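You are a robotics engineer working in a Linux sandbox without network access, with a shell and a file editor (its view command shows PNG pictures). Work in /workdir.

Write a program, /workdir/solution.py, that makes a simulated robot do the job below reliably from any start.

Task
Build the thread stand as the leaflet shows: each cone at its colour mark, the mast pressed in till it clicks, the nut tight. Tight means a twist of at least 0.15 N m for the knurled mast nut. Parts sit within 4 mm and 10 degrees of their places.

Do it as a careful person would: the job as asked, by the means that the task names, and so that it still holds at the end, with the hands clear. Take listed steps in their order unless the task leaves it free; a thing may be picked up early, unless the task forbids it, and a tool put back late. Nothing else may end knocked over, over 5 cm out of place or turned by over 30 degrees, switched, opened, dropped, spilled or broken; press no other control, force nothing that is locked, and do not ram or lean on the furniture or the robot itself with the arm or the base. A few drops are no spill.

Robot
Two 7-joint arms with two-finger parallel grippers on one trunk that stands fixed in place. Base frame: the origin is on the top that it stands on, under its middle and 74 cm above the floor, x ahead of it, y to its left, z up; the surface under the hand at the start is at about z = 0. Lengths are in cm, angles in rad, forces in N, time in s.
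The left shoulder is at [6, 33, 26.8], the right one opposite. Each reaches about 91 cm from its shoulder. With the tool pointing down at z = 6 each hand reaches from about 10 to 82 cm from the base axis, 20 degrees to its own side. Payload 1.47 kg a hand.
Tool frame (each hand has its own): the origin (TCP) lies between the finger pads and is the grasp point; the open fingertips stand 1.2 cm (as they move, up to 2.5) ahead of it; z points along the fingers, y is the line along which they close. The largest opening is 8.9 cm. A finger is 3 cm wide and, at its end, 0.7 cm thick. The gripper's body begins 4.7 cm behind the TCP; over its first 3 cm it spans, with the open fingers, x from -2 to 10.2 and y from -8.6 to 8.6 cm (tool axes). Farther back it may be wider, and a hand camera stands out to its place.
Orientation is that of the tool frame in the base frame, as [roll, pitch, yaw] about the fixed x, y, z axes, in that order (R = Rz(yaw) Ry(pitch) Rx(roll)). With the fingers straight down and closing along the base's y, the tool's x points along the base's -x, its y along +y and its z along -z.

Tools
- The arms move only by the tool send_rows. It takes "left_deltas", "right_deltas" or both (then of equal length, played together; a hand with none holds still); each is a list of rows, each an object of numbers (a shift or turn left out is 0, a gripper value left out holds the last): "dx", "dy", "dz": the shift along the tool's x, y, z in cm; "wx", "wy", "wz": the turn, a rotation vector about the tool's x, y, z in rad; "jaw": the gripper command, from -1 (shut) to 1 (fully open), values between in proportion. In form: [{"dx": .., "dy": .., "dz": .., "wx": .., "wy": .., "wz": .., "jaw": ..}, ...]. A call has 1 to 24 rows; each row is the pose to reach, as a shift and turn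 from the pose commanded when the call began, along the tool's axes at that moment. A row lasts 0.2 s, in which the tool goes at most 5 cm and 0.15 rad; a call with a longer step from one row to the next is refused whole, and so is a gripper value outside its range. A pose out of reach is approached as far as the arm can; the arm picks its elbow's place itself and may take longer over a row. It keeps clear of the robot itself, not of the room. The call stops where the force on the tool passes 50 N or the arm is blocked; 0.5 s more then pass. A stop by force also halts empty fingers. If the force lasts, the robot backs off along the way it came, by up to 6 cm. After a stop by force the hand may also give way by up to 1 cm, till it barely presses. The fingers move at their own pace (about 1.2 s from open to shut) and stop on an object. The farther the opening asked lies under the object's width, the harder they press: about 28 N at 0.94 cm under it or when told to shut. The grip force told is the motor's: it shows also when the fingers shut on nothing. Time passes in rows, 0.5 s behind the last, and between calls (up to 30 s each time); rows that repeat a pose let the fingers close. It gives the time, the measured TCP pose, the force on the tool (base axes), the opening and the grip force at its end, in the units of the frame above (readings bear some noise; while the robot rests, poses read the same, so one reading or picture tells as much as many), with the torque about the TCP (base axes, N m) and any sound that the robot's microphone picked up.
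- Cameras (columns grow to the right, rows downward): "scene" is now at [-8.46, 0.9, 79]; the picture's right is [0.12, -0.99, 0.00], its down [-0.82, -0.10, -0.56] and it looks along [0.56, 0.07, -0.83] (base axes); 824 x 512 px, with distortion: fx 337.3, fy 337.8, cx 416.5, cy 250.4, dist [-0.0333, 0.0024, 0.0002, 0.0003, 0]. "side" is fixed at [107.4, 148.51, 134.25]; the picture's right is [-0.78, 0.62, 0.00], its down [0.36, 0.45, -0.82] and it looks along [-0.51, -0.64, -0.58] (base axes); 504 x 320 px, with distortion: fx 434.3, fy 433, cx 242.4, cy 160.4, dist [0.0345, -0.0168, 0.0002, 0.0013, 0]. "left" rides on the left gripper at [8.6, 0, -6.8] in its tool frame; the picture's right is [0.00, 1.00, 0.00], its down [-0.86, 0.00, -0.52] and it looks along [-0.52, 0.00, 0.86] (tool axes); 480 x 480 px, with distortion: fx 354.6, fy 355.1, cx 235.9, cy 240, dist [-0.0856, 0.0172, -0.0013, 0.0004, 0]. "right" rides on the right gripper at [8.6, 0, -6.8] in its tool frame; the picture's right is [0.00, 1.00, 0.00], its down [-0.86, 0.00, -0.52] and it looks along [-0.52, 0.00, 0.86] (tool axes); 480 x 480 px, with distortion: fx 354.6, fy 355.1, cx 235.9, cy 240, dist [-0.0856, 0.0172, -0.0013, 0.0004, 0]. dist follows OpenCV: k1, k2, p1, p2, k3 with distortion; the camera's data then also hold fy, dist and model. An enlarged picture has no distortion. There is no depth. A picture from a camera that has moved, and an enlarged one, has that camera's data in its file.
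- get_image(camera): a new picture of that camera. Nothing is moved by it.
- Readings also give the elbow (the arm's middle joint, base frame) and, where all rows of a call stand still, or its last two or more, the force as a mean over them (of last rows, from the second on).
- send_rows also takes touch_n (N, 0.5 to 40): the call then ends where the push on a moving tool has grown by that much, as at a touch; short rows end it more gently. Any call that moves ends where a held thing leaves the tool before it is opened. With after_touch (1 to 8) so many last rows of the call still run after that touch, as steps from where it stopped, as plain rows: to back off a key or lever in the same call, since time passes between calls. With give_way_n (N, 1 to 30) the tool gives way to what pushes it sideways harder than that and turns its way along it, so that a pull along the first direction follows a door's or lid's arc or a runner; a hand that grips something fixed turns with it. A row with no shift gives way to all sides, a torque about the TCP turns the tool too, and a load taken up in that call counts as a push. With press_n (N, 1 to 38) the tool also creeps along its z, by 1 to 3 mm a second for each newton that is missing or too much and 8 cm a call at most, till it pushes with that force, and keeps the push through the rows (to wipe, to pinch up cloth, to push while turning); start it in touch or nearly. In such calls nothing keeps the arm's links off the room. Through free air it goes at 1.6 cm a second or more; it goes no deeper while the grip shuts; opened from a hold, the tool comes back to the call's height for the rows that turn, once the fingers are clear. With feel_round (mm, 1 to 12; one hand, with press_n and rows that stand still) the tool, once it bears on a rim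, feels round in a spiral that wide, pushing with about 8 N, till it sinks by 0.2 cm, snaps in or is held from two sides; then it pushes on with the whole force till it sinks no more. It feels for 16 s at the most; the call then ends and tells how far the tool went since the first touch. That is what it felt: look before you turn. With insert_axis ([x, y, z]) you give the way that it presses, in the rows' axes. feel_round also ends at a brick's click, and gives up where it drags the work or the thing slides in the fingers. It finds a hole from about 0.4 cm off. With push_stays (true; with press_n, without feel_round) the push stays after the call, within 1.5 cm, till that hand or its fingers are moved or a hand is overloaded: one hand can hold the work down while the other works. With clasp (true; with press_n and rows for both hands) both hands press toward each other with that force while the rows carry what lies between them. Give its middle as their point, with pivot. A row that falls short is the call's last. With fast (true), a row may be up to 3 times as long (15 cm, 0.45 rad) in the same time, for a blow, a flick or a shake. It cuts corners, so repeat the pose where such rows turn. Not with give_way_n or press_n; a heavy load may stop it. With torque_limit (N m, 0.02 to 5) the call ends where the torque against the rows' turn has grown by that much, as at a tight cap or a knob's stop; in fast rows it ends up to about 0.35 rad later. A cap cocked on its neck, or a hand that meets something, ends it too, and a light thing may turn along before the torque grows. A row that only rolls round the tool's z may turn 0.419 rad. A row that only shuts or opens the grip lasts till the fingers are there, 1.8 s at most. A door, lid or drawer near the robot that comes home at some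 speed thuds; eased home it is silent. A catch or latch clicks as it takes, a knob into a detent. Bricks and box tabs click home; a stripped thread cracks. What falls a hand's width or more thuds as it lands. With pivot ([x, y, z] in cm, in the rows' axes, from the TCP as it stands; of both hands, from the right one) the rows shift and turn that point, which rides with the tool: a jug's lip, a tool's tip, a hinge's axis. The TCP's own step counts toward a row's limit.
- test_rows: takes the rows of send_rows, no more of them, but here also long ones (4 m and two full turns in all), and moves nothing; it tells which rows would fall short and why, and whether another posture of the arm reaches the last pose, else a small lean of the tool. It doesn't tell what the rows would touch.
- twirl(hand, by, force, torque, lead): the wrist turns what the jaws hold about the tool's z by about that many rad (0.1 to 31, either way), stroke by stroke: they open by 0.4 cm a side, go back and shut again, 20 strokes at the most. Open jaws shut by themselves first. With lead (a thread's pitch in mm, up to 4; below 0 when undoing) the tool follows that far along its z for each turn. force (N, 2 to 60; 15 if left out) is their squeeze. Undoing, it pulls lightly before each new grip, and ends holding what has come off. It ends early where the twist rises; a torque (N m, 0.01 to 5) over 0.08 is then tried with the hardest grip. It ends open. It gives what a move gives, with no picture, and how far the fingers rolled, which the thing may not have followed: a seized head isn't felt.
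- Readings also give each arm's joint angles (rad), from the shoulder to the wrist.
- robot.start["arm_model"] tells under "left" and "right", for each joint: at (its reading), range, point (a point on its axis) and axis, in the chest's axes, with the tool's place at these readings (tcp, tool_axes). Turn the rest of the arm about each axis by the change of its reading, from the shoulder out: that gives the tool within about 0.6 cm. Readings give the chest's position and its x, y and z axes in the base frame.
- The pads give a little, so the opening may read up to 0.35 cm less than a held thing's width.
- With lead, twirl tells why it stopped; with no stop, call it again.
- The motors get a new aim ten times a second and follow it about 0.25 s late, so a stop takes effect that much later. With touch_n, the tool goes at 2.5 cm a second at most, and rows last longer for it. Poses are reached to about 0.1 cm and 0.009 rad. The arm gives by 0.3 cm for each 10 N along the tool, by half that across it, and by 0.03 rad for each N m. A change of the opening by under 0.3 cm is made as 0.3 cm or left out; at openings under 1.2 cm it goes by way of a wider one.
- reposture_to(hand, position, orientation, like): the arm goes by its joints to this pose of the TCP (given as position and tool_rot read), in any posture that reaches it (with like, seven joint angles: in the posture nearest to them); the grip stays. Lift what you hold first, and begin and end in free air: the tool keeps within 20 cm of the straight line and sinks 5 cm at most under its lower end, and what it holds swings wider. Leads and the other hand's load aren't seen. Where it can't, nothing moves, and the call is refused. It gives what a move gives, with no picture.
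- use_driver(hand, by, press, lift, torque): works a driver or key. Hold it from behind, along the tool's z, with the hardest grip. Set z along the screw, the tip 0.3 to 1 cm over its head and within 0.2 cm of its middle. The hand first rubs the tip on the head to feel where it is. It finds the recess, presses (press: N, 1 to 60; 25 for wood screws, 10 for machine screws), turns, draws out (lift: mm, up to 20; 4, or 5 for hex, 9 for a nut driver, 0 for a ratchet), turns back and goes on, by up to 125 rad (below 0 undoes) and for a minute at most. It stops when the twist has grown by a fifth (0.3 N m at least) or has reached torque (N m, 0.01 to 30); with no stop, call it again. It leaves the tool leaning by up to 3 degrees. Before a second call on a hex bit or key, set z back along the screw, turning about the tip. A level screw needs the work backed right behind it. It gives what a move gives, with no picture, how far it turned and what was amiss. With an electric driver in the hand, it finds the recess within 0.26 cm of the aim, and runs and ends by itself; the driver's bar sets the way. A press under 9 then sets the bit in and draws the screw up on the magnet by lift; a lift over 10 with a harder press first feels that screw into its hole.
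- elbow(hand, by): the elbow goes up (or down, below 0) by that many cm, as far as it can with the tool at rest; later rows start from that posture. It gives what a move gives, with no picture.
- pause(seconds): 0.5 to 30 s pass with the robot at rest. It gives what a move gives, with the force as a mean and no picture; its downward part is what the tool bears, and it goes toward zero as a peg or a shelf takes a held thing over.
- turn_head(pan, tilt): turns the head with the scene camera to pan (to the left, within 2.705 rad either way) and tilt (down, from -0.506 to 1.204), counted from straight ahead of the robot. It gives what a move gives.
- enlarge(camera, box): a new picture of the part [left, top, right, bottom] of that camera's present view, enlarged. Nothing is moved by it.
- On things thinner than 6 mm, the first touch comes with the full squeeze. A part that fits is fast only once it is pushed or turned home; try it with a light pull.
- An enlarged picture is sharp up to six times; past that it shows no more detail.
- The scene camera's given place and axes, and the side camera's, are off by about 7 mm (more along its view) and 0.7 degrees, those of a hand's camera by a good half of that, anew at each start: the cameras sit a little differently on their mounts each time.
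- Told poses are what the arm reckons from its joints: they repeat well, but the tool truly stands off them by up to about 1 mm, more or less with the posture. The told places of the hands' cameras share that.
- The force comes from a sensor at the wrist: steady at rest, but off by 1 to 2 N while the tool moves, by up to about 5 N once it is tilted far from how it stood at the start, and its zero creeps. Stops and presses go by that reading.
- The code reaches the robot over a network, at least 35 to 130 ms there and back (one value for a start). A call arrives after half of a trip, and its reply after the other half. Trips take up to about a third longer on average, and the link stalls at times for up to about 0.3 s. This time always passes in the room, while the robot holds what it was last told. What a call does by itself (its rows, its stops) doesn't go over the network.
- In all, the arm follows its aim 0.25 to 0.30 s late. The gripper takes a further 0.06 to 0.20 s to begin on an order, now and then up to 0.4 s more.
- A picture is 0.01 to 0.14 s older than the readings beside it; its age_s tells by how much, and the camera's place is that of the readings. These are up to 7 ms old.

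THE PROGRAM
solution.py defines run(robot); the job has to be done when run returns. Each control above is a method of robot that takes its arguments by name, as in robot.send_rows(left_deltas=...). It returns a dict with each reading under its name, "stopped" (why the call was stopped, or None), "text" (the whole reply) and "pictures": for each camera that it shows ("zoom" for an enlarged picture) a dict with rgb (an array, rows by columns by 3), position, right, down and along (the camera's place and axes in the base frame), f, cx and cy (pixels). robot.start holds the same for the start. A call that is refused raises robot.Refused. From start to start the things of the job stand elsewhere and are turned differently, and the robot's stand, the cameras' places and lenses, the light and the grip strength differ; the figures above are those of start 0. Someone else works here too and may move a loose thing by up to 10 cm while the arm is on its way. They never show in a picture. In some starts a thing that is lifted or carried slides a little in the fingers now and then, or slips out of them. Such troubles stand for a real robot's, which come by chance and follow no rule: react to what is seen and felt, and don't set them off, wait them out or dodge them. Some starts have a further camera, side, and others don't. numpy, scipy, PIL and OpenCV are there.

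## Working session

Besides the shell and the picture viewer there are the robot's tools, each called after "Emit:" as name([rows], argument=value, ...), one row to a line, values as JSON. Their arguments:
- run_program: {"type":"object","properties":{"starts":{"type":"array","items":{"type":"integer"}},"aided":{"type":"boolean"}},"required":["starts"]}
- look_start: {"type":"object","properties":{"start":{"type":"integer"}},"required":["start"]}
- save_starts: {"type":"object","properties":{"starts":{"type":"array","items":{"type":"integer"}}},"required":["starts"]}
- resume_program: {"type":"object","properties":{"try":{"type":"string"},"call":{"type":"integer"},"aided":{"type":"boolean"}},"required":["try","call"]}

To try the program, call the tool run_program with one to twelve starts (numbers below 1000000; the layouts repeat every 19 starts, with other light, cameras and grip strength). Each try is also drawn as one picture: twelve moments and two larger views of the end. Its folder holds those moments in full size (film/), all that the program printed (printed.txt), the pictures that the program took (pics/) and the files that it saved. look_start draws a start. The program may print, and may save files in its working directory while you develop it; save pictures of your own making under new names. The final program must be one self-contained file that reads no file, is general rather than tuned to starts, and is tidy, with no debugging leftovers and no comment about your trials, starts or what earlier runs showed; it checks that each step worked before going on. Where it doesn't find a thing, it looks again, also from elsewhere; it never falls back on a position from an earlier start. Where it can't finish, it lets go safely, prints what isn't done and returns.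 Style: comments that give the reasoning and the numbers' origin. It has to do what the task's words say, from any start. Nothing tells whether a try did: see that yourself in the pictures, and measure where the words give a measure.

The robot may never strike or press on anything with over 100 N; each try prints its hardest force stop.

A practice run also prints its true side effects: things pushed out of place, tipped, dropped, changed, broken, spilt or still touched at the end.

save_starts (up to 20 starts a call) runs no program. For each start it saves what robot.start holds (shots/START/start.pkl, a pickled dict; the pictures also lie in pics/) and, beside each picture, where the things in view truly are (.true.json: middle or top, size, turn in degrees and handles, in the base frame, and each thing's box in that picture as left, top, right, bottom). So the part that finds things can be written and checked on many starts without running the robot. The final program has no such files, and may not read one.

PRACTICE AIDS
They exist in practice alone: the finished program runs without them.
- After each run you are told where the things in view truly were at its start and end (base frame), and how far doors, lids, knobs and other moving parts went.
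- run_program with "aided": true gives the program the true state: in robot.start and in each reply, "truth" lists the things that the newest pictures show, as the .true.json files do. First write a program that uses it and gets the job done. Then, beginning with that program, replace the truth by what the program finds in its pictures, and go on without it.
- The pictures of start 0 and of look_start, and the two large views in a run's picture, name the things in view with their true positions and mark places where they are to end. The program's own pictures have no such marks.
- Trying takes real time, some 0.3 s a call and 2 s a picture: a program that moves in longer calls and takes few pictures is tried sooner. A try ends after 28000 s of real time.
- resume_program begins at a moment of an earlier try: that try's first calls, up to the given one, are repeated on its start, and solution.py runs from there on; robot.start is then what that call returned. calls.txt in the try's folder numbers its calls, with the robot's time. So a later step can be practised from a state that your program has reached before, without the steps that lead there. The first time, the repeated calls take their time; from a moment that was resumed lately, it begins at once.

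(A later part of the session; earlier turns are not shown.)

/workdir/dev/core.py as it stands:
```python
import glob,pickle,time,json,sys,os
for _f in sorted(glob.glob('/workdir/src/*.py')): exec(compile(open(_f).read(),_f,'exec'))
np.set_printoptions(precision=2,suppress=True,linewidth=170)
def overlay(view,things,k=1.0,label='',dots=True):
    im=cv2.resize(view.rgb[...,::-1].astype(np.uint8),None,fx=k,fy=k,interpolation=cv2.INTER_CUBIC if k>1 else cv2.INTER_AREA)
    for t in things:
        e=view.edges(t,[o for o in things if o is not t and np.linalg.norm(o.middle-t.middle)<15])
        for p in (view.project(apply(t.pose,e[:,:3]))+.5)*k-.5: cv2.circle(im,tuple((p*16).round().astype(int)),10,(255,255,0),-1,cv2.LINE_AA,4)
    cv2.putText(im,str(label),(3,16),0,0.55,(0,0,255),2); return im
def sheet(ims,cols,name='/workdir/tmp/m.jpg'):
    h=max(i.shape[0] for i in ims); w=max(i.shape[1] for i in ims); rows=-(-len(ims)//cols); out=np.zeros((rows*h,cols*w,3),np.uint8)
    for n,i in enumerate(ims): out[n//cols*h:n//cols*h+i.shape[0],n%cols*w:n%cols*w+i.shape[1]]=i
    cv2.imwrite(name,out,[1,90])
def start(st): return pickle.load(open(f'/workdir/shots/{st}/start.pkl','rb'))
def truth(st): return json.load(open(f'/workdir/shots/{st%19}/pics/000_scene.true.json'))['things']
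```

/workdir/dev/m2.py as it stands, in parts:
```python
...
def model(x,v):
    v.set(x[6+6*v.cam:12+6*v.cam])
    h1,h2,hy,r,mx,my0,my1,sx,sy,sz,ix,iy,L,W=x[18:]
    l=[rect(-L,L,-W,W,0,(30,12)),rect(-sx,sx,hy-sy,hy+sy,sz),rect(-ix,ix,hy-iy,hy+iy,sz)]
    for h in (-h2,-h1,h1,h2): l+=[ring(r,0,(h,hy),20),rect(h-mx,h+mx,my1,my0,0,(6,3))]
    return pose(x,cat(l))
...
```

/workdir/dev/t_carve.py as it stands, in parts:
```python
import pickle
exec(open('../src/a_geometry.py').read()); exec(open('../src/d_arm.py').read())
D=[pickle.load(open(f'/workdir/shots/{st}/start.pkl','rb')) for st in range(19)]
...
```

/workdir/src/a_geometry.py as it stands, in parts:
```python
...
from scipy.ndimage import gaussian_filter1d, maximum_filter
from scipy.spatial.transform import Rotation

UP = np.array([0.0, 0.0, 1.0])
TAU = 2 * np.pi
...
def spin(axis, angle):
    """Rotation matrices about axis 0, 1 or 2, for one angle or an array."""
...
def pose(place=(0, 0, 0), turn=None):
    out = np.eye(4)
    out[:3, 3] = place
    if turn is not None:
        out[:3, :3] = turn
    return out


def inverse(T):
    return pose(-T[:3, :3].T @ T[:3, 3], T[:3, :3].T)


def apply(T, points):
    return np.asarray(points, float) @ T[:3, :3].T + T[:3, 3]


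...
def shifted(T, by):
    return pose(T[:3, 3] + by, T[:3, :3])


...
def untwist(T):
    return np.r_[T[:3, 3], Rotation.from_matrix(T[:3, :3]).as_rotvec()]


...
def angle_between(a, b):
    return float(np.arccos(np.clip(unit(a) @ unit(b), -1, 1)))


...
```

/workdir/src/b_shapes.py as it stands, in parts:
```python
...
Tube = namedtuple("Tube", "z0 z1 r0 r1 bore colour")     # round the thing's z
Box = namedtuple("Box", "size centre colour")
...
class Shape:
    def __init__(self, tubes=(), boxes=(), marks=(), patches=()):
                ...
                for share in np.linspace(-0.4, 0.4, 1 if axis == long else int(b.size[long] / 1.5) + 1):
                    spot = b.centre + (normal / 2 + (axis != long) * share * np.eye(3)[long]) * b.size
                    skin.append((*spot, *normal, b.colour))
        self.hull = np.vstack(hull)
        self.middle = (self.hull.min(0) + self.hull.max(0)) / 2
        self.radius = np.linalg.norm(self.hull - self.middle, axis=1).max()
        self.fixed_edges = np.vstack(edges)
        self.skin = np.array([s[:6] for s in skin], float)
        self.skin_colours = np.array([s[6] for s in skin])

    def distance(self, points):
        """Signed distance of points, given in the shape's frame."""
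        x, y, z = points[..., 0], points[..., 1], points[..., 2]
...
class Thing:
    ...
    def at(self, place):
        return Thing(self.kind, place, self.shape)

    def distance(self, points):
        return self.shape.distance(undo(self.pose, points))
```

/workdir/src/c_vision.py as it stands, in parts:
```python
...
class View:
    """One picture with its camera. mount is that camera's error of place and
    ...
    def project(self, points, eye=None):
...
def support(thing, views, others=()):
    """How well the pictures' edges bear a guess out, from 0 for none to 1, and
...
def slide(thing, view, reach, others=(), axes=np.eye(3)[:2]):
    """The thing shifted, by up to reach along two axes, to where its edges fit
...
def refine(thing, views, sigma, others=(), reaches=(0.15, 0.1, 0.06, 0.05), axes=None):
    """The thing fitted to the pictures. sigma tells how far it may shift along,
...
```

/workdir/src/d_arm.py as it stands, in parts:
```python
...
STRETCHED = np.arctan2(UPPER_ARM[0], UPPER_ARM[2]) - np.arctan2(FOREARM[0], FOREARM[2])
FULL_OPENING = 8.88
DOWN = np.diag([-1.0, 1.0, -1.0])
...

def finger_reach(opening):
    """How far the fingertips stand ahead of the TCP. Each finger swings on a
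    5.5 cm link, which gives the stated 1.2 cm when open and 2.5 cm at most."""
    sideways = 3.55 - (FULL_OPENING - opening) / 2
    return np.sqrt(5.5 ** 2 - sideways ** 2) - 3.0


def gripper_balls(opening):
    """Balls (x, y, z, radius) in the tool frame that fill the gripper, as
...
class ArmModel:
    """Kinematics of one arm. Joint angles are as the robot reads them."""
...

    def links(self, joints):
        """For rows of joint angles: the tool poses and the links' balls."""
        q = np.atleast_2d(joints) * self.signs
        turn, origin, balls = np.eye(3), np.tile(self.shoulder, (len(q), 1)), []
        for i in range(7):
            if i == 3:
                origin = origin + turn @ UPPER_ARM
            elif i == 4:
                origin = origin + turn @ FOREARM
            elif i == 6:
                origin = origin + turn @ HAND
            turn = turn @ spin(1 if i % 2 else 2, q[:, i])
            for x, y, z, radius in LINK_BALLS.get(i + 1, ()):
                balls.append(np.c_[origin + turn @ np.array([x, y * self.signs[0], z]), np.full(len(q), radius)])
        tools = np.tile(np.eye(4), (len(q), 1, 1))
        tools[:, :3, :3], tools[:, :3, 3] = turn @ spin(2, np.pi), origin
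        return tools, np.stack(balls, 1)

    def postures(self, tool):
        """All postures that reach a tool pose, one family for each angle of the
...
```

View /workdir/tmp/m.jpg

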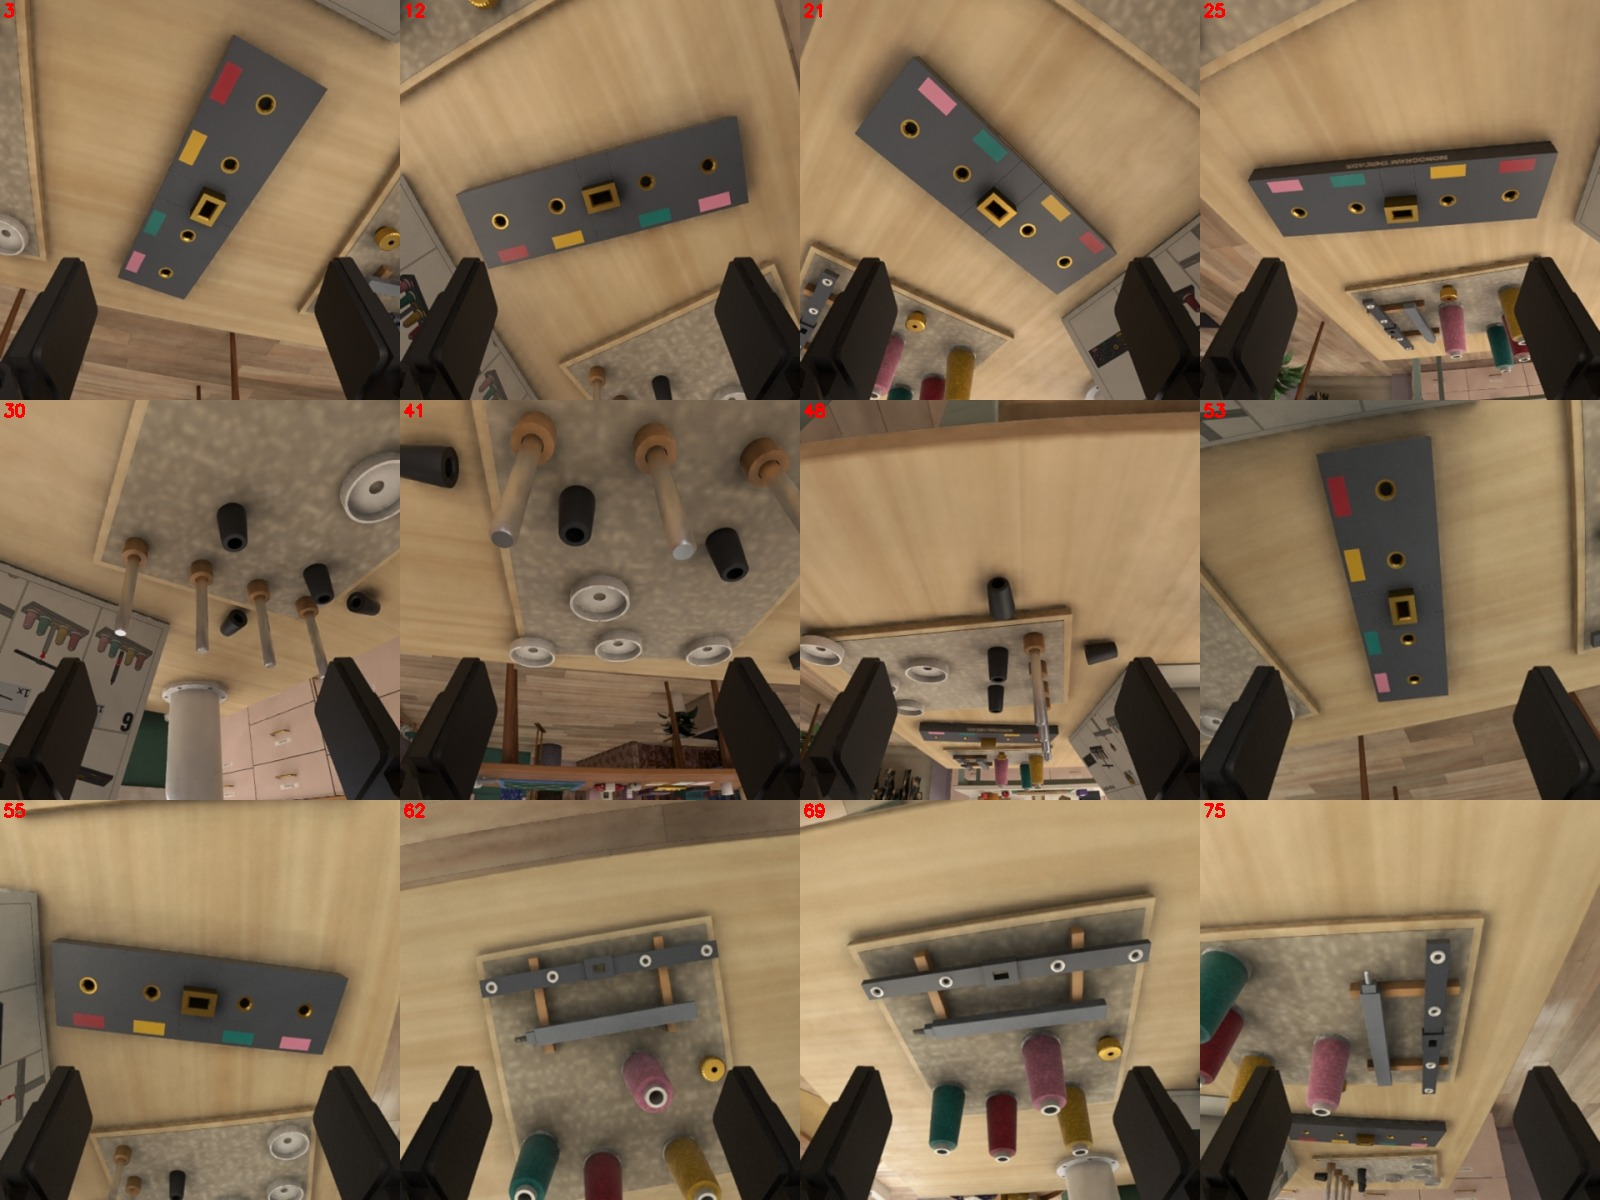

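```bash
cd /workdir && python3 - <<'E'
exec(open('dev/core.py').read())
ims=[]
for st in range(19):
    s=start(st)
    print(st,'side' in s['pictures'],s['left_position'],s['right_position'],np.round(s['left_joint angles'],1),np.round(s['right_joint angles'],1),s['head pan, tilt'])
    if st in (0,5,9,14): ims.append(cv2.resize(s['pictures']['scene']['rgb'][...,::-1],(700,435)))
sheet(ims,2)
E
```

```text
0 True [35.56, 47.86, 33.66] [46.04, 5.28, 25.22] [ 0.  -0.5 -0.4  2.2 -0.2  1.5  2.9] [ 0.7  0.3  0.1  1.6 -0.   1.2 -2.4] [0.119, 0.972]
1 True [38.67, 49.49, 34.67] [38.47, 7.36, 30.78] [-0.2 -0.4 -0.2  2.1 -0.1  1.4  2.8] [ 0.8  0.1  0.1  1.7 -0.   1.4 -2.2] [0.026, 0.93]
2 True [45.56, 45.05, 26.94] [46.28, 0.09, 30.27] [-1.2 -0.3  0.8  2.1  0.2  1.2  2.6] [ 0.5  0.1  0.2  1.7 -0.   1.3 -2.4] [-0.164, 0.935]
3 True [24.74, 30.32, 30.87] [39.04, 3.49, 31.02] [ 1.1 -1.2 -0.4  2.5 -0.4  1.8 -2.3] [ 0.8  0.   0.1  1.8 -0.   1.3 -2.3] [0.044, 0.962]
4 True [35.89, 29.26, 35.42] [46.22, -1.67, 29.77] [ 1.2 -0.9 -0.6  2.2 -0.5  1.7 -2.5] [ 0.5  0.1  0.2  1.7 -0.   1.3 -2.5] [-0.099, 0.953]
5 True [43.88, 46.68, 24.78] [46.2, 2.67, 34.68] [-0.3 -0.2 -0.1  2.2 -0.   1.1  2.8] [ 0.6  0.2  0.1  1.4 -0.   1.5 -2.4] [0.005, 0.965]
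6 True [33.52, 31.94, 35.39] [46.23, 2.55, 32.75] [ 1.  -0.9 -0.6  2.2 -0.4  1.7 -2.6] [ 0.6  0.2  0.2  1.5 -0.   1.4 -2.4] [-0.047, 0.937]
7 True [28.39, 36.58, 31.21] [46.29, 2.58, 26.81] [ 1.2 -1.3 -0.6  2.4 -0.6  1.9 -2.4] [ 0.6  0.2  0.2  1.7 -0.   1.3 -2.4] [0.262, 1.009]
8 True [41.94, 38.3, 24.72] [38.92, -4.58, 33.92] [-1.  -0.5  0.7  2.3  0.3  1.2  2.7] [ 0.7 -0.2  0.   1.9  0.   1.4 -2.4] [-0.19, 0.953]
9 True [43.42, 44.99, 35.38] [51.61, 2.07, 24.69] [-0.9 -0.3  0.5  2.   0.1  1.5  2.7] [ 0.4  0.4  0.3  1.5 -0.1  1.3 -2.4] [0.042, 0.976]
10 True [24.78, 30.31, 26.71] [46.21, 2.56, 25.13] [ 0.9 -1.2 -0.4  2.7 -0.4  1.7 -2.4] [ 0.5  0.2  0.2  1.7 -0.   1.2 -2.4] [0.284, 0.949]
11 True [43.54, 46.99, 31.06] [39.06, 3.04, 29.51] [-0.1 -0.3 -0.2  2.1 -0.1  1.3  2.8] [ 0.8  0.   0.1  1.8 -0.   1.3 -2.3] [0.307, 1.0]
12 True [33.05, 43.33, 25.16] [51.8, 1.79, 24.91] [-0.9 -0.7  0.4  2.5  0.3  1.3  2.5] [ 0.4  0.4  0.3  1.5 -0.1  1.3 -2.4] [0.024, 0.956]
13 True [41.88, 32.0, 24.95] [38.96, -3.44, 31.15] [ 0.8 -0.5 -0.7  2.3 -0.3  1.2 -2.8] [ 0.7 -0.1  0.1  1.9  0.   1.3 -2.4] [-0.002, 0.96]
14 True [22.09, 32.28, 29.54] [54.9, -33.01, 21.55] [ 1.1 -1.4 -0.4  2.6 -0.5  1.9 -2.2] [ 1.8 -0.8 -1.5  1.9 -0.8  1.4 -2.6] [0.15, 1.072]
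15 True [37.81, 42.93, 30.29] [49.01, 3.31, 26.04] [-0.8 -0.5  0.4  2.3  0.2  1.4  2.6] [ 0.5  0.3  0.2  1.6 -0.1  1.3 -2.4] [0.009, 0.951]
16 True [49.57, 41.33, 26.7] [38.93, -4.1, 30.58] [-0.8 -0.1  0.6  2.   0.1  1.2  2.9] [ 0.6 -0.1  0.1  2.   0.   1.3 -2.4] [-0.056, 0.956]
17 True [37.94, 32.8, 33.5] [38.45, -7.48, 31.96] [ 1.  -0.8 -0.7  2.2 -0.5  1.6 -2.6] [ 0.7 -0.2 -0.1  2.  -0.   1.3 -2.5] [-0.087, 0.93]
18 True [39.67, 23.89, 29.96] [37.39, -11.58, 32.11] [ 0.6 -0.5 -0.3  2.3 -0.1  1.3 -2.7] [ 0.9 -0.4 -0.3  2.1 -0.1  1.4 -2.4] [-0.155, 0.958]
```

View /workdir/tmp/m.jpg

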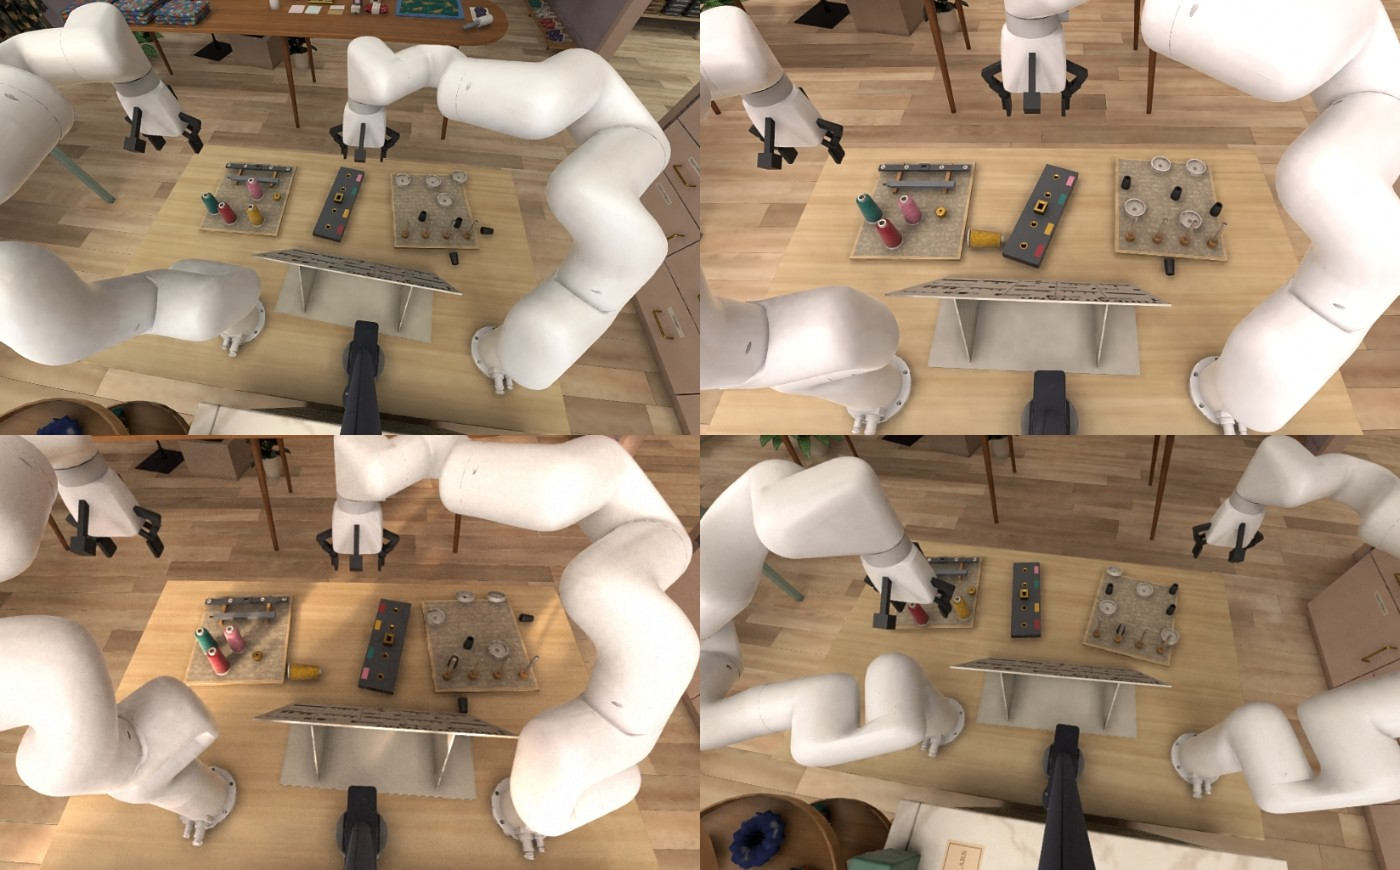

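```bash
cd /workdir && python3 - <<'E'
import re
p='src/b_shapes.py'; s=open(p).read()
s=s.replace('''        self.skin_colours = np.array([s[6] for s in skin])
''','''        self.skin_colours = np.array([s[6] for s in skin])
        points = np.vstack([self.hull, self.skin[:, :3], self.fixed_edges[:, :3]])
        self.points = points[np.unique(np.round(points / 0.7), axis=0, return_index=True)[1]]
''')
open(p,'w').write(s)
p='src/d_arm.py'; s=open(p).read()
s=s.replace('''

def finger_reach(''','''# The open gripper with its camera in a few balls, for keeping it off the robot.
ROUGH_GRIPPER = np.array([(0, 0, -16, 4.9), (0, 0, -9.5, 5.6), (0, 5, -5, 3.8), (0, -5, -5, 3.8), (0, 3.3, 0, 3.3),
                          (0, -3.3, 0, 3.3), (9.3, 0, -8.2, 2.3), (6, 0, -10.5, 2)])
CAMERA_PLACE = np.array([8.6, 0.0, -6.8])       # in the tool frame, as the task gives it
CAMERA_LEAN = np.arcsin(0.5164)                 # of its line of sight toward the fingers


def carried(tools, balls):
    """Balls given in the tool frame, at one tool pose or at an array of them."""
    places = balls[:, :3] @ np.swapaxes(tools[..., :3, :3], -1, -2) + tools[..., None, :3, 3]
    return np.concatenate([places, np.broadcast_to(balls[:, 3:], places.shape[:-1] + (1,))], -1)


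def gaps(balls, things, floor=0.0):
    """For each ball, its gap to the table and the things; exact up to 4 cm."""
    gap = balls[..., 2] - balls[..., 3] - floor
    flat = balls.reshape(-1, 4)
    low, high = (flat[:, :3] - flat[:, 3:]).min(0), (flat[:, :3] + flat[:, 3:]).max(0)
    for thing in things:
        hull = apply(thing.pose, thing.shape.hull)
        lower, upper = hull.min(0) - 4, hull.max(0) + 4
        if (lower < high).all() and (upper > low).all():
            near = ((balls[..., :3] + balls[..., 3:] > lower) & (balls[..., :3] - balls[..., 3:] < upper)).all(-1)
            gap[near] = np.minimum(gap[near], thing.distance(balls[near][:, :3]) - balls[near][:, 3])
    return gap


def gap_between(a, b):
    """The least gap between two sets of balls, for each of their rows."""
    spans = np.linalg.norm(a[..., :, None, :3] - b[..., None, :, :3], axis=-1)
    return (spans - a[..., :, None, 3] - b[..., None, :, 3]).min((-1, -2))


def finger_reach(''',1)
s=s.replace('''    def links(self, joints):''','''    def strain(self, joints):
        """How ill a posture suits fine work: joints near their ends, the arm
        nearly straight, the wrist straight or folded, the elbow swung out."""
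        q = np.atleast_2d(joints)
        spare = np.minimum(q - self.limits[:, 0], self.limits[:, 1] - q)
        cost = 25 * (np.maximum(0.45 - spare, 0) ** 2).sum(1) + 8 * np.maximum(1.05 - q[:, 3], 0) ** 2
        cost += 8 * np.maximum(0.45 - abs(q[:, 5]), 0) ** 2 + 3 * np.maximum(abs(q[:, 5] - 0.7) - 1.5, 0) ** 2
        cost += 0.15 * q[:, 2] ** 2 + 0.05 * q[:, 4] ** 2 + 0.3 * np.maximum(abs(q[:, 0]) - 1.3, 0) ** 2
        return np.where((spare.min(1) > 0.1) & (q[:, 3] > STRETCHED + 0.2), cost, np.inf)

    def links(self, joints):''',1)
open(p,'w').write(s)
E
cat > src/e_hand.py <<'E'


# ---------------------------------------------------------------------------
# Moving an arm and taking pictures.
# ---------------------------------------------------------------------------

FREE_AIR = 2.0         # gap kept in moves by the joints, whose path is known only roughly
# The robot's own fixed parts: the two shoulders' pillars and the head's pole.
FIXTURES = [Thing("pillar", pose((6, y, 0)), Shape([Tube(0, 27, 6.5, 6.5, 0, "")])) for y in (33, -33)] \
    + [Thing("pole", pose((-4, 0, 0)), Shape([Tube(0, 90, 8, 8, 0, "")]))]


class Trouble(Exception):
    """A step went otherwise than planned; the text tells how."""


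class Hand:
    def __init__(self, rig, name):
        self.rig, self.name = rig, name
        self.model = ArmModel(rig.last, name)
        self.mount = np.zeros(6)
        self.held = None                 # what the fingers hold, posed in the tool frame

    @property
    def other(self):
        return next(hand for hand in self.rig.hands if hand is not self)

    def reading(self, what):
        return np.array(self.rig.last[f"{self.name}_{what}"], float)

    @property
    def tool(self):
        return pose(self.reading("position"), Rotation.from_euler("xyz", self.reading("tool_rot")).as_matrix())

    @property
    def joints(self):
        return self.reading("joint angles")

    @property
    def opening(self):
        return float(self.reading("gripper_width"))

    @property
    def load(self):
        """What the fingers hold, posed in the base frame."""
        return self.held.at(self.tool @ self.held.pose)

    def rough_balls(self):
        return np.vstack([self.model.links(self.joints)[1][0], carried(self.tool, ROUGH_GRIPPER)])

    def end_balls(self):
        balls = gripper_balls(self.opening)
        if self.held is None:
            return balls
        points = apply(self.held.pose, self.held.shape.points)
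        return np.vstack([balls, np.c_[points, np.full(len(points), 0.1)]])

    def clearance(self, joints, end_balls=None, other_arm=True):
        """For rows of joint angles, the links' least gap to the room, to the
        robot itself and, with end_balls, that of the gripper and its load."""
        tools, links = self.model.links(joints)
        things = self.rig.obstacles()
        body = np.concatenate([links, carried(tools, ROUGH_GRIPPER)], 1)
        # The first six balls are the shoulder's and the next seven the elbow's.
        gap = np.minimum(gaps(links, things).min(1), gaps(body[:, 6:], FIXTURES, -np.inf).min(1))
        gap = np.minimum(gap, gap_between(body[:, :6], body[:, 15:]))
        gap = np.minimum(gap, gap_between(body[:, 6:14], body[:, -7:]))
        if other_arm:
            gap = np.minimum(gap, gap_between(body, self.other.rough_balls()) - 2)
        if end_balls is not None:
            ends = carried(tools, end_balls)
            gap = np.minimum(gap, gaps(ends, things + FIXTURES).min(1))
            gap = np.minimum(gap, gap_between(ends[:, ::3], body[:, :13]))
        return gap

    def posture(self, tools):
        """The easiest way to hold the tool at these poses one after the other
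        without a change of posture: its cost, and the joints for each pose."""
        families = []
        for tool in tools:
            found = self.model.postures(tool)
            found = found[self.model.strain(found) < 8]
            if not len(found):
                return np.inf, None
            families.append(found)
        chains, cost = [families[0]], self.model.strain(families[0])
        for family in families[1:]:
            apart = np.linalg.norm(chains[0][:, None] - family, axis=2)
            chains.append(family[apart.argmin(1)])
            cost = np.maximum(cost, self.model.strain(chains[-1])) + 4 * np.maximum(apart.min(1) - 0.6, 0) ** 2
        cost = cost + 0.05 * np.linalg.norm(chains[-1] - self.joints, axis=1)
        order = np.argsort(cost)
        for some in (order[:1], order[1::4]):
            if len(some):
                picked = np.stack([chain[some] for chain in chains], 1)
                gap = self.clearance(picked.reshape(-1, 7), other_arm=False).reshape(len(some), -1).min(1)
                total = np.where(gap > FREE_AIR + 0.2, cost[some] + 0.3 * np.maximum(4 - gap, 0) ** 2, np.inf)
                if total.min() <= cost[some].min() + 0.1:
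                    break
        return total.min(), picked[total.argmin()]

    def route(self, goal):
        """Postures that lead to the goal through free air. Where the straight
        way in the joints is blocked, the shortest chain over raised and
        scattered postures is sought, testing only the links that it needs."""
        start, ends = self.joints, self.end_balls()
        need = max(min(FREE_AIR, self.clearance([start, goal], ends).min() - 0.15), 0.2)

        def passable(a, b):
            steps = int(abs(b - a).sum() / 0.03) + 3
            return self.clearance(np.linspace(a, b, steps), ends).min() >= need

        if passable(start, goal):
            return [goal]
        nodes = [start, goal]
        for q in (start, goal, (start + goal) / 2):
            for rise in (5, 11, 20):
                found = self.model.postures(shifted(self.model.links(q)[0][0], rise * UP))
                if len(found):
                    nodes.append(found[np.linalg.norm(found - q, axis=1).argmin()])
        dice = np.random.default_rng(0)
        for spread in (0.3, 0.6, 1.0):
            scattered = start + dice.random((150, 1)) * (goal - start) + dice.normal(0, spread, (150, 7))
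            scattered = scattered[self.model.strain(scattered) < 8]
            nodes += list(scattered[self.clearance(scattered, ends) > need + 1][:25])
            lengths = np.linalg.norm(np.array(nodes)[:, None] - nodes, axis=2) + 0.2
            tested = set()
            for _ in range(150):
                before = dijkstra(lengths, indices=0, return_predecessors=True)[1]
                if before[1] < 0:
                    break
                chain = [1]
                while chain[0] != 0:
                    chain.insert(0, before[chain[0]])
                for a, b in zip(chain, chain[1:]):
                    if (a, b) not in tested and not passable(nodes[a], nodes[b]):
                        lengths[a, b] = lengths[b, a] = 0
                        break
                    tested.add((a, b))
                else:
                    return [nodes[i] for i in chain[1:]]
        raise Trouble(f"the {self.name} arm has no free way")

    def travel(self, goal):
        """Go through free air to a posture. The robot keeps the tool within
        20 cm of the straight line and 5 cm under its lower end, so each leg is
        cut till it stays well inside that and is followed as it was planned."""
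        legs = self.route(goal)
        while legs:
            places = self.model.links(np.linspace(self.joints, legs[0], 15))[0][:, :3, 3]
            stray = np.linalg.norm(places - np.linspace(places[0], places[-1], 15), axis=1).max()
            if stray > 12 or places[:, 2].min() < places[[0, -1], 2].min() - 3:
                legs.insert(0, (self.joints + legs[0]) / 2)
                continue
            q = legs.pop(0)
            tool = self.model.links(q)[0][0]
            try:
                reply = self.rig.call("reposture_to", hand=self.name, position=tool[:3, 3].tolist(), like=q.tolist(),
                                      orientation=Rotation.from_matrix(tool[:3, :3]).as_euler("xyz").tolist())
            except self.rig.robot.Refused as refusal:
                raise Trouble(f"the {self.name} arm's move was refused: {refusal}") from None
            if reply["stopped"]:
                raise Trouble(f"the {self.name} arm was stopped on its way: {reply['stopped']}")

    def send(self, steps, opening=None, **options):
        """One call of send_rows; steps are shifts and turns in the tool frame."""
        rows = [dict(zip(("dx", "dy", "dz", "wx", "wy", "wz"), map(float, step))) for step in steps]
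        if opening is not None:
            rows[0]["jaw"] = float(np.clip(2 * opening / FULL_OPENING - 1, -1, 1))
        return self.rig.call("send_rows", **{f"{self.name}_deltas": rows}, **options)

    def move(self, goal, pace=2.5, **options):
        """Go straight to a tool pose, by pace cm a row. Gives why the move was
        stopped, or None."""
        while True:
            way = untwist(inverse(self.tool) @ goal)
            count = int(max(np.linalg.norm(way[:3]) / pace, np.linalg.norm(way[3:]) / 0.1)) + 1
            stopped = self.send([way * (i + 1) / count for i in range(min(count, 24))], **options)["stopped"]
            if stopped or count <= 24:
                return stopped

    def set_opening(self, opening):
        self.send([np.zeros(6)], opening)

    def look(self, points=None):
        """A picture of this hand's camera, enlarged round the points if given."""
        return self.rig.look(self.name, self.mount, points)

    def view_from(self, target, distance, earlier=()):
        """Bring the camera to where it sees the target from that distance: an
        easy posture, with a line of sight and a roll unlike the earlier views'."""
        options = []
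        for heading, lean in itertools.product(np.arange(12) * TAU / 12, (0.0, 0.3, 0.55, 0.85)):
            turn = spin(2, heading) @ spin(1, CAMERA_LEAN - lean) @ DOWN
            sight = turn @ spin(1, -CAMERA_LEAN)[:, 2]
            eye = target - distance * sight
            tool = pose(eye - turn @ CAMERA_PLACE, turn)
            if gaps(carried(tool, self.end_balls()), self.rig.obstacles()).min() < FREE_AIR + 0.5:
                continue
            cost, chain = self.posture([tool])
            for view in earlier:
                cost += 3 * np.exp(-(angle_between(sight, view.eye[:3, 2]) / 0.45) ** 2)
                cost += 2 * np.exp(-(angle_between(turn[:, 1], view.eye[:3, 0]) / 0.9) ** 2)
            if np.isfinite(cost) and self.clearance(chain)[0] > FREE_AIR:
                options.append((cost + 2 * (lean - 0.4) ** 2, chain[0]))
        for _, joints in sorted(options, key=lambda option: option[0])[:4]:
            try:
                return self.travel(joints)
            except Trouble as trouble:
                print(trouble)
        raise Trouble(f"the {self.name} camera can't be brought to look there")

    def park(self):
        """Out to its own side, clear of the other arm and the scene camera's view."""
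        joints = np.array([-0.9, -0.5, 0.0, 1.9, 0.0, 1.74, 0.0]) * self.model.signs
        if abs(self.joints - joints)[:6].max() > 0.1:
            self.travel(np.r_[joints[:6], np.clip(self.joints[6], -2, 2)])


class Rig:
    """The robot, its newest readings, and the things known to be around it."""

    def __init__(self, robot):
        self.robot, self.last = robot, robot.start
        self.hands = [Hand(self, name) for name in ("left", "right")]
        self.scene_mount = np.zeros(6)
        self.things = []
        self.at_rest = True

    def obstacles(self):
        return list(self.things)

    def call(self, name, **arguments):
        reply = getattr(self.robot, name)(**arguments)
        if "time_s" in reply:
            self.last, self.at_rest = reply, name == "pause"
        return reply

    def view(self, camera, picture, mount):
        """A picture with whatever of the robot may hide things in it."""
        balls = []
        for hand in self.hands:
            if hand.name == camera:
                fingers = gripper_balls(hand.opening)
                balls.append(carried(hand.tool, fingers[fingers[:, 2] > -5] + [0, 0, 0, 0.12]))
            else:
                balls.append(hand.rough_balls())
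        return View(picture, mount, [t for t in self.things if t.kind == "leaflet"], np.vstack(balls))

    def look(self, camera, mount, points=None):
        if not self.at_rest:
            # The arm still creeps by half a millimetre just after a move.
            self.call("pause", seconds=0.6)
        if points is not None:
            whole = self.unenlarged(camera, mount)
            pixels, size = whole.project(points), np.array(whole.rgb.shape[1::-1])
            low, high = np.clip(pixels.min(0), 0, size), np.clip(pixels.max(0), 0, size)
            # Enlarging shows more detail up to six times, and keeps the picture's shape.
            half = size * max(((high - low) / size).max(), 1 / 6) / 2
            if half[0] < 0.45 * size[0]:
                middle = np.clip((low + high) / 2, half, size - half)
                box = np.r_[middle - half, middle + half].round().astype(int).tolist()
                return self.view(camera, self.call("enlarge", camera=camera, box=box)["pictures"]["zoom"], mount)
        return self.view(camera, self.call("get_image", camera=camera)["pictures"][camera], mount)

    def unenlarged(self, camera, mount):
        """The camera as it stands now, for aiming an enlargement."""
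        view = View(self.robot.start["pictures"][camera], mount)
        for hand in self.hands:
            if hand.name == camera:
                view.told = hand.tool @ pose(CAMERA_PLACE, spin(1, -CAMERA_LEAN) @ spin(2, np.pi / 2))
        return view
E
sed -i 's/^from scipy.spatial.transform import Rotation/from scipy.sparse.csgraph import dijkstra\nfrom scipy.spatial.transform import Rotation/' src/a_geometry.py
cat > dev/build.py <<'E'
import glob,sys
# usage: build.py [dev/experiment.py ...]  -> solution.py
parts=[open(f).read() for f in sorted(glob.glob('/workdir/src/*.py'))]+['\n\n'+open(f).read() for f in sys.argv[1:]]
open('/workdir/solution.py','w').write(''.join(parts))
compile(''.join(parts),'solution.py','exec')
print(sum(p.count('\n') for p in parts),'lines')
E
cat >> dev/core.py <<'E'
class FakeRobot:
    """kinematic stand-in for planning tests"""
    class Refused(Exception): pass
    def __init__(s,st): s.start=start(st); s.state=dict(s.start); s.n=0
    def reposture_to(s,hand,position,orientation,like):
        s.n+=1; s.state=dict(s.state); s.state.update({hand+'_position':position,hand+'_tool_rot':orientation,hand+'_joint angles':like,'stopped':None}); return s.state
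    def pause(s,seconds): return s.state
def find_leaflet_dev(view):
    c=[slide(Thing('leaflet', pose((27,0,.3), spin(2,yaw)@spin(2,np.pi/2)@spin(0,-0.53))),view,9) for yaw in np.arange(-.24,.241,.02)]
    t=max(c,key=lambda t:support(t,[view])[0]); return refine(t,[view],[1,1,0,0,0,.03],reaches=(.6,.4,.3))
E
python3 - <<'E'
exec(open('/workdir/dev/core.py').read())
for st in (0,14,18):
    r=FakeRobot(st); rig=Rig(r); L,R=rig.hands
    t0=time.time()
    v=rig.view('scene',r.start['pictures']['scene'],rig.scene_mount); rig.things.append(find_leaflet_dev(v))
    rig.things.append(Thing('area',pose((50,0,0)),Shape(boxes=[Box((44,130,11),(0,0,5.5),'')])))
    print(st,'leaf',time.time()-t0, [h.clearance(h.joints,h.end_balls()) for h in rig.hands])
    print(np.abs(rig.unenlarged('left',L.mount).told-View(r.start['pictures']['left'],L.mount).told).max())
    for h in rig.hands:
        h.park(); print(h.name,h.tool[:3,3],h.tool[:3,2],r.n,h.clearance(h.joints,h.end_balls()))
    b=[t for t in truth(st) if 'base' in t['name']][0]
    for h in rig.hands:
        vs=[]
        for d in (34,22,34,22):
            t0=time.time(); h.view_from(np.array(b['middle']),d,vs); vs.append(rig.unenlarged(h.name,h.mount)); print(h.name,h.joints,vs[-1].eye[:3,2],vs[-1].eye[:3,0],r.n,round(time.time()-t0,2))
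        h.park()
E
```

```text
0 leaf 1.2074918746948242 [array([3.6]), array([18.61])]
0.11001531872088677
left [25.02  9.01 43.83] [ 0. -0. -1.] 1 [2.8]
right [ 25.02 -56.99  43.83] [ 0. -0. -1.] 3 [5.98]Traceback (most recent call last):
  File "<stdin>", line 15, in <module>
KeyError: 'middle'
```

```bash
cd /workdir && python3 - <<'E'
p='src/d_arm.py'; s=open(p).read()
s=s.replace('''CAMERA_PLACE = np.array([8.6, 0.0, -6.8])       # in the tool frame, as the task gives it
CAMERA_LEAN = np.arcsin(0.5164)                 # of its line of sight toward the fingers
''','')
open(p,'w').write(s)
p='src/e_hand.py'; s=open(p).read()
s=s.replace('''        self.mount = np.zeros(6)
        self.held = None ''','''        self.mount = np.zeros(6)
        self.camera = inverse(self.tool) @ View(rig.last["pictures"][name], self.mount).told
        self.held = None ''')
s=s.replace('''            turn = spin(2, heading) @ spin(1, CAMERA_LEAN - lean) @ DOWN
            sight = turn @ spin(1, -CAMERA_LEAN)[:, 2]
            eye = target - distance * sight
            tool = pose(eye - turn @ CAMERA_PLACE, turn)
''','''            turn = spin(2, heading) @ spin(1, -lean) @ DOWN @ spin(2, np.pi / 2)
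            tool = pose(target - distance * turn[:, 2], turn) @ inverse(self.camera)
''')
s=s.replace("angle_between(sight, view.eye[:3, 2])","angle_between(turn[:, 2], view.eye[:3, 2])").replace("angle_between(turn[:, 1], view.eye[:3, 0])","angle_between(turn[:, 0], view.eye[:3, 0])")
s=s.replace("view.told = hand.tool @ pose(CAMERA_PLACE, spin(1, -CAMERA_LEAN) @ spin(2, np.pi / 2))","view.told = hand.tool @ hand.camera")
s=s.replace("1.74, 0.0]) * self.model.signs","1.74, 0.0])")
open(p,'w').write(s)
E
python3 - <<'E'
exec(open('/workdir/dev/core.py').read())
print(truth(0)[:3])
for st in (0,14,18):
    r=FakeRobot(st); rig=Rig(r); L,R=rig.hands
    print(L.camera[:3,3],R.camera[:3,3],L.camera[:3,2])
    t0=time.time()
    v=rig.view('scene',r.start['pictures']['scene'],rig.scene_mount); rig.things.append(find_leaflet_dev(v))
    rig.things.append(Thing('area',pose((50,0,0)),Shape(boxes=[Box((44,130,11),(0,0,5.5),'')])))
    print(st,'leaf',time.time()-t0, [h.clearance(h.joints,h.end_balls()) for h in rig.hands])
    for h in rig.hands:
        h.park(); print(h.name,h.tool[:3,3],h.tool[:3,2],r.n,h.clearance(h.joints,h.end_balls()))
    b=[t for t in truth(st) if 'base' in t['name']][0]
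    for h in rig.hands:
        vs=[]
        for d in (34,22,34,22):
            t0=time.time(); h.view_from(np.array(b.get('middle',b.get('position',b.get('center')))),d,vs); vs.append(rig.unenlarged(h.name,h.mount)); print(h.name,h.joints,vs[-1].eye[:3,2],vs[-1].eye[:3,0],r.n,round(time.time()-t0,2))
        h.park()
E
```

```text
[{'name': 'thread stand base', 'centre': [47.2, 12.7, 1.8], 'size': [29.0, 9.0, 3.5], 'yaw': -9.0, 'tilt': 0, 'foot_top_z': [0.0, 3.5], 'box': [368, 196, 429, 286]}, {'name': 'spool pin', 'centre': [38.5, -28.2, 5.7], 'size': [1.0, 1.0, 9.0], 'yaw': 96.0, 'tilt': 0, 'foot_top_z': [1.2, 10.2], 'box': [549, 259, 563, 278]}, {'name': 'white cone saucer', 'centre': [62.5, -27.7, 1.8], 'size': [5.2, 5.2, 1.2], 'yaw': 79.0, 'tilt': 0, 'foot_top_z': [1.2, 2.4], 'box': [532, 200, 550, 216]}]
[ 8.71  0.05 -6.77] [ 8.6  -0.02 -6.72] [-0.52 -0.    0.86]
0 leaf 1.5305333137512207 [array([3.6]), array([18.61])]Traceback (most recent call last):
  File "<stdin>", line 11, in <module>
  File "/workdir/src/e_hand.py", line 216, in park
    self.travel(np.r_[joints[:6], np.clip(self.joints[6], -2, 2)])
    ~~~~~~~~~~~^^^^^^^^^^^^^^^^^^^^^^^^^^^^^^^^^^^^^^^^^^^^^^^^^^^
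  File "/workdir/src/e_hand.py", line 149, in travel
    legs = self.route(goal)
  File "/workdir/src/e_hand.py", line 143, in route
    raise Trouble(f"the {self.name} arm has no free way")
Trouble: the left arm has no free way
```

```bash
cd /workdir && python3 - <<'E'
exec(open('/workdir/dev/core.py').read())
np.set_printoptions(precision=3)
for st in range(8):
    r=FakeRobot(st); rig=Rig(r); L,R=rig.hands
    out=[]
    for h in rig.hands:
        fk=h.model.links(h.joints)[0][0]; told=View(r.start['pictures'][h.name],h.mount).told
        nom=pose((8.6,0,-6.8),spin(1,-np.arcsin(.5164))@spin(2,np.pi/2))
        out+= [untwist(inverse(nom)@h.camera)*[1,1,1,10,10,10], (inverse(fk)@told)[:3,3]]
    print(st,*out)
E
grep -m6 -n "right" runs/004_start0/printed.txt
```

```text
0 [ 0.047 -0.11  -0.031 -0.    -0.01   0.011] [ 8.704  0.086 -6.816] [-0.016 -0.042  0.063  0.01  -0.007  0.015] [ 8.612 -0.03  -6.722]
1 [ 0.048  0.019  0.046 -0.006 -0.003 -0.002] [ 8.547  0.014 -6.758] [-0.039 -0.113  0.013  0.003  0.    -0.002] [ 8.696 -0.046 -6.685]
2 [ 0.014  0.025  0.042  0.007  0.003 -0.003] [ 8.512 -0.001 -6.834] [-0.01  -0.099  0.01   0.004  0.004  0.001] [ 8.697 -0.018 -6.73 ]
3 [ 0.035 -0.13  -0.055 -0.009 -0.024  0.007] [ 8.74   0.059 -6.751] [-0.013 -0.045  0.055 -0.006 -0.025  0.009] [ 8.609  0.008 -6.745]
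4 [-0.036  0.003  0.014 -0.011 -0.001 -0.021] [ 8.578  0.024 -6.797] [-0.031 -0.113  0.013 -0.012 -0.006 -0.008] [ 8.68  -0.04  -6.706]
5 [ 0.042  0.024  0.038 -0.011  0.001  0.02 ] [ 8.516  0.01  -6.79 ] [-0.02  -0.127 -0.009 -0.022  0.001 -0.01 ] [ 8.646 -0.029 -6.715]
6 [ 0.042  0.002  0.036 -0.005  0.008 -0.013] [ 8.592  0.077 -6.777] [-0.016 -0.096  0.024  0.005  0.007 -0.012] [ 8.677  0.01  -6.761]
7 [-0.044  0.01   0.041 -0.003  0.009 -0.   ] [ 8.57  -0.023 -6.709] [-0.011 -0.084  0.011  0.003  0.004  0.004] [ 8.721  0.009 -6.7  ]
1:right [40.5 10.6 20.8] [40.49, 10.59, 20.83] [0.747, 0.304, 0.18, 1.714, -0.066, 1.126, -2.494] None 2.8
2:right [44.6 15.9 21.7] [44.67, 15.96, 21.73] [1.058, 0.538, -0.279, 1.368, 0.295, 1.244, -1.518] None 5.8
3:right [48.1 14.7 22. ] [48.08, 14.64, 22.02] [1.19, 0.435, -0.447, 1.6, 0.328, 0.935, -0.506] None 8.1
4:right [45.6 12.3 24. ] [45.65, 12.27, 24.02] [1.934, 0.417, -1.129, 1.89, 0.162, 0.705, 0.56] None 10.4
5:right [50.8  7.8 21.2] [50.75, 7.8, 21.18] [1.311, 0.604, -0.77, 1.426, 0.375, 1.276, 1.47] None 12.8
6:right [44.1  1.6 18.5] [44.14, 1.64, 18.46] [0.871, 0.063, -0.178, 2.166, 0.239, 0.712, 2.37] None 15.1
```

```bash
cd /workdir && python3 - <<'E'
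exec(open('/workdir/dev/core.py').read())
r=FakeRobot(0); rig=Rig(r); L,R=rig.hands
v=rig.view('scene',r.start['pictures']['scene'],rig.scene_mount); rig.things.append(find_leaflet_dev(v))
print(rig.things[0].pose)
h=L
Q=np.linspace(h.joints,[-0.9,-0.5,0,1.9,0,1.74,2],8)
tools,links=h.model.links(Q); body=np.concatenate([links, carried(tools, ROUGH_GRIPPER)], 1)
print(links.shape)
print(gaps(links,rig.things).min(1),gaps(links,rig.things).argmin(1)); print(gaps(body[:,6:],FIXTURES,-np.inf).min(1)); print(gap_between(body[:, :6], body[:, 15:])); print(gap_between(body[:, 6:14], body[:, -7:])); print(tools[:,:3,3])
print(links[-1,:6])
E
```

```text
[[ 0.07 -0.86 -0.5  27.87]
 [ 1.    0.06  0.04  2.6 ]
 [ 0.   -0.51  0.86  0.3 ]
 [ 0.    0.    0.    1.  ]]
(8, 23, 4)
[ 3.6   2.62  1.68  0.82  0.09 -0.42 -0.62 -0.48] [1 1 1 1 1 1 1 1]
[inf inf inf inf inf inf inf inf]
[21.44 22.59 23.4  23.35 23.35 23.41 23.52 23.68]
[15.24 15.19 15.28 15.49 15.78 15.54 15.2  14.85]
[[35.54 47.8  33.59]
 [34.17 49.79 35.27]
 [32.7  51.53 36.88]
 [31.16 53.03 38.42]
 [29.59 54.31 39.89]
 [28.03 55.38 41.28]
 [26.5  56.27 42.6 ]
 [25.02 57.01 43.83]]
[[ 5.98 33.01 26.81  5.5 ]
 [11.85 28.35 26.81  5.  ]
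 [10.46 25.78 32.08  4.5 ]
 [ 8.28 23.84 37.34  5.  ]
 [ 2.4  28.5  37.34  5.  ]
 [ 0.62 26.25 42.61  4.5 ]]
```

```bash
cd /workdir && python3 - <<'E'
p='src/e_hand.py'; s=open(p).read()
i=s.index('        joints = np.array([-0.9'); j=s.index('\n\nclass Rig')
s=s[:i]+'''        place = np.array([26, 60 * np.sign(self.model.shoulder[1]), 36])
        if np.linalg.norm(self.tool[:3, 3] - place) > 1:
            plans = [self.posture([pose(place, spin(2, a) @ DOWN)]) for a in np.arange(8) * TAU / 8]
            self.travel(min(plans, key=lambda plan: plan[0])[1][0])
'''+s[j:]
s=s.replace("gap_between(body[:, :6], body[:, 15:])","gap_between(body[:, :6], body[:, 17:])").replace("gap_between(body[:, 6:14], body[:, -7:])","gap_between(body[:, 6:15], body[:, -7:])")
open(p,'w').write(s)
E
cat > dev/t_plan.py <<'E'
exec(open('/workdir/dev/core.py').read())
for st in map(int,sys.argv[1:]):
    r=FakeRobot(st); rig=Rig(r); L,R=rig.hands
    t0=time.time()
    v=rig.view('scene',r.start['pictures']['scene'],rig.scene_mount); rig.things.append(find_leaflet_dev(v))
    rig.things.append(Thing('area',pose((50,0,0)),Shape(boxes=[Box((44,130,11),(0,0,5.5),'')])))
    print(st,'leaf',time.time()-t0, [h.clearance(h.joints,h.end_balls()) for h in rig.hands])
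    for h in rig.hands:
        h.park(); print(h.name,h.joints,r.n,h.clearance(h.joints,h.end_balls()))
    b=[t for t in truth(st) if 'base' in t['name']][0]
    for h in rig.hands:
        vs=[]
        for d in (34,24,34,24):
            t0=time.time(); h.view_from(np.array(b['centre']),d,vs); vs.append(rig.unenlarged(h.name,h.mount)); print(h.name,h.joints,vs[-1].eye[:3,2],vs[-1].eye[:3,0],r.n,round(time.time()-t0,2))
        h.park()
E
python3 dev/t_plan.py 0 18
```

```text
0 leaf 1.2678570747375488 [array([3.6]), array([15.7])]
left [ 0.25 -0.78 -0.75  2.08 -0.5   1.67  1.96] 1 [5.23]
right [-0.77 -0.48 -0.12  2.11 -0.06  1.5  -2.44] 3 [5.8]
left [ 0.6  -0.05 -0.1   2.03 -0.27  1.17  1.66] [-0.15 -0.26 -0.96] [ 0.87 -0.5   0.  ] 4 0.14
left [ 0.66  0.11 -0.13  2.12  0.01  0.91 -1.05] [-0.    0.52 -0.85] [-1.  0.  0.] 5 0.12
left [ 0.56 -0.31  0.01  2.32 -0.    1.12 -2.57] [ 0.52 -0.   -0.85] [-0.  1. -0.] 6 0.15
left [ 0.32  0.17  0.1   2.06 -0.02  0.93  0.44] [-0.52  0.   -0.85] [ 0. -1. -0.] 7 0.13
right [ 0.73  0.6   0.12  1.11  0.11  1.59 -2.31] [ 0.3   0.   -0.96] [-0.  1.  0.] 10 0.11
right [ 0.87  0.71 -0.08  1.23  0.06  1.21  0.26] [-0.45 -0.26 -0.85] [ 0.5  -0.87 -0.  ] 11 0.11
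right [ 0.77  0.42 -0.11  1.45  0.06  1.27  1.7 ] [-0.26  0.45 -0.85] [-0.87 -0.5   0.  ] 12 0.11
right [ 0.86  0.61  0.05  1.4  -0.04  1.14 -1.18] [ 0.26 -0.45 -0.85] [0.87 0.5  0.  ] 13 0.11
18 leaf 1.5121350288391113 [array([14.99]), array([4.94])]
left [-0.65 -0.49 -0.21  2.11 -0.1   1.51 -2.4 ] 1 [6.48]
right [ 0.38 -0.87 -0.79  2.07 -0.58  1.74 -1.88] 2 [4.94]
left [ 0.86  0.54  0.1   1.27 -0.06  1.33 -2.18] [ 0.52  0.   -0.85] [-0.  1.  0.] 4 0.14
left [ 0.87  0.63 -0.05  1.43 -0.06  0.86  0.35] [-0.26  0.15 -0.96] [-0.5  -0.87 -0.  ] 5 0.14
left [ 0.76  0.51 -0.06  1.31  0.04  1.32  2.27] [-0.   -0.52 -0.85] [ 1. -0. -0.] 6 0.14
left [ 0.88  0.94 -0.01  0.84  0.    1.36 -1.22] [ 0.26  0.45 -0.85] [-0.87  0.5   0.  ] 7 0.14
right [ 0.73 -0.12 -0.22  2.13 -0.04  1.12 -2.09] [ 0.45 -0.26 -0.85] [0.5  0.87 0.  ] 10 0.21
right [ 0.32  0.27 -0.02  1.91  0.01  0.97  0.31] [-0.52 -0.   -0.85] [ 0. -1. -0.] 11 0.19
right [ 0.38 -0.15 -0.17  2.17 -0.03  1.12  2.31] [ 0.26  0.45 -0.85] [-0.87  0.5  -0.  ] 12 0.18
right [ 0.36  0.25  0.02  1.94 -0.01  0.96 -0.65] [-0.26 -0.45 -0.85] [ 0.87 -0.5  -0.  ] 13 0.14
```

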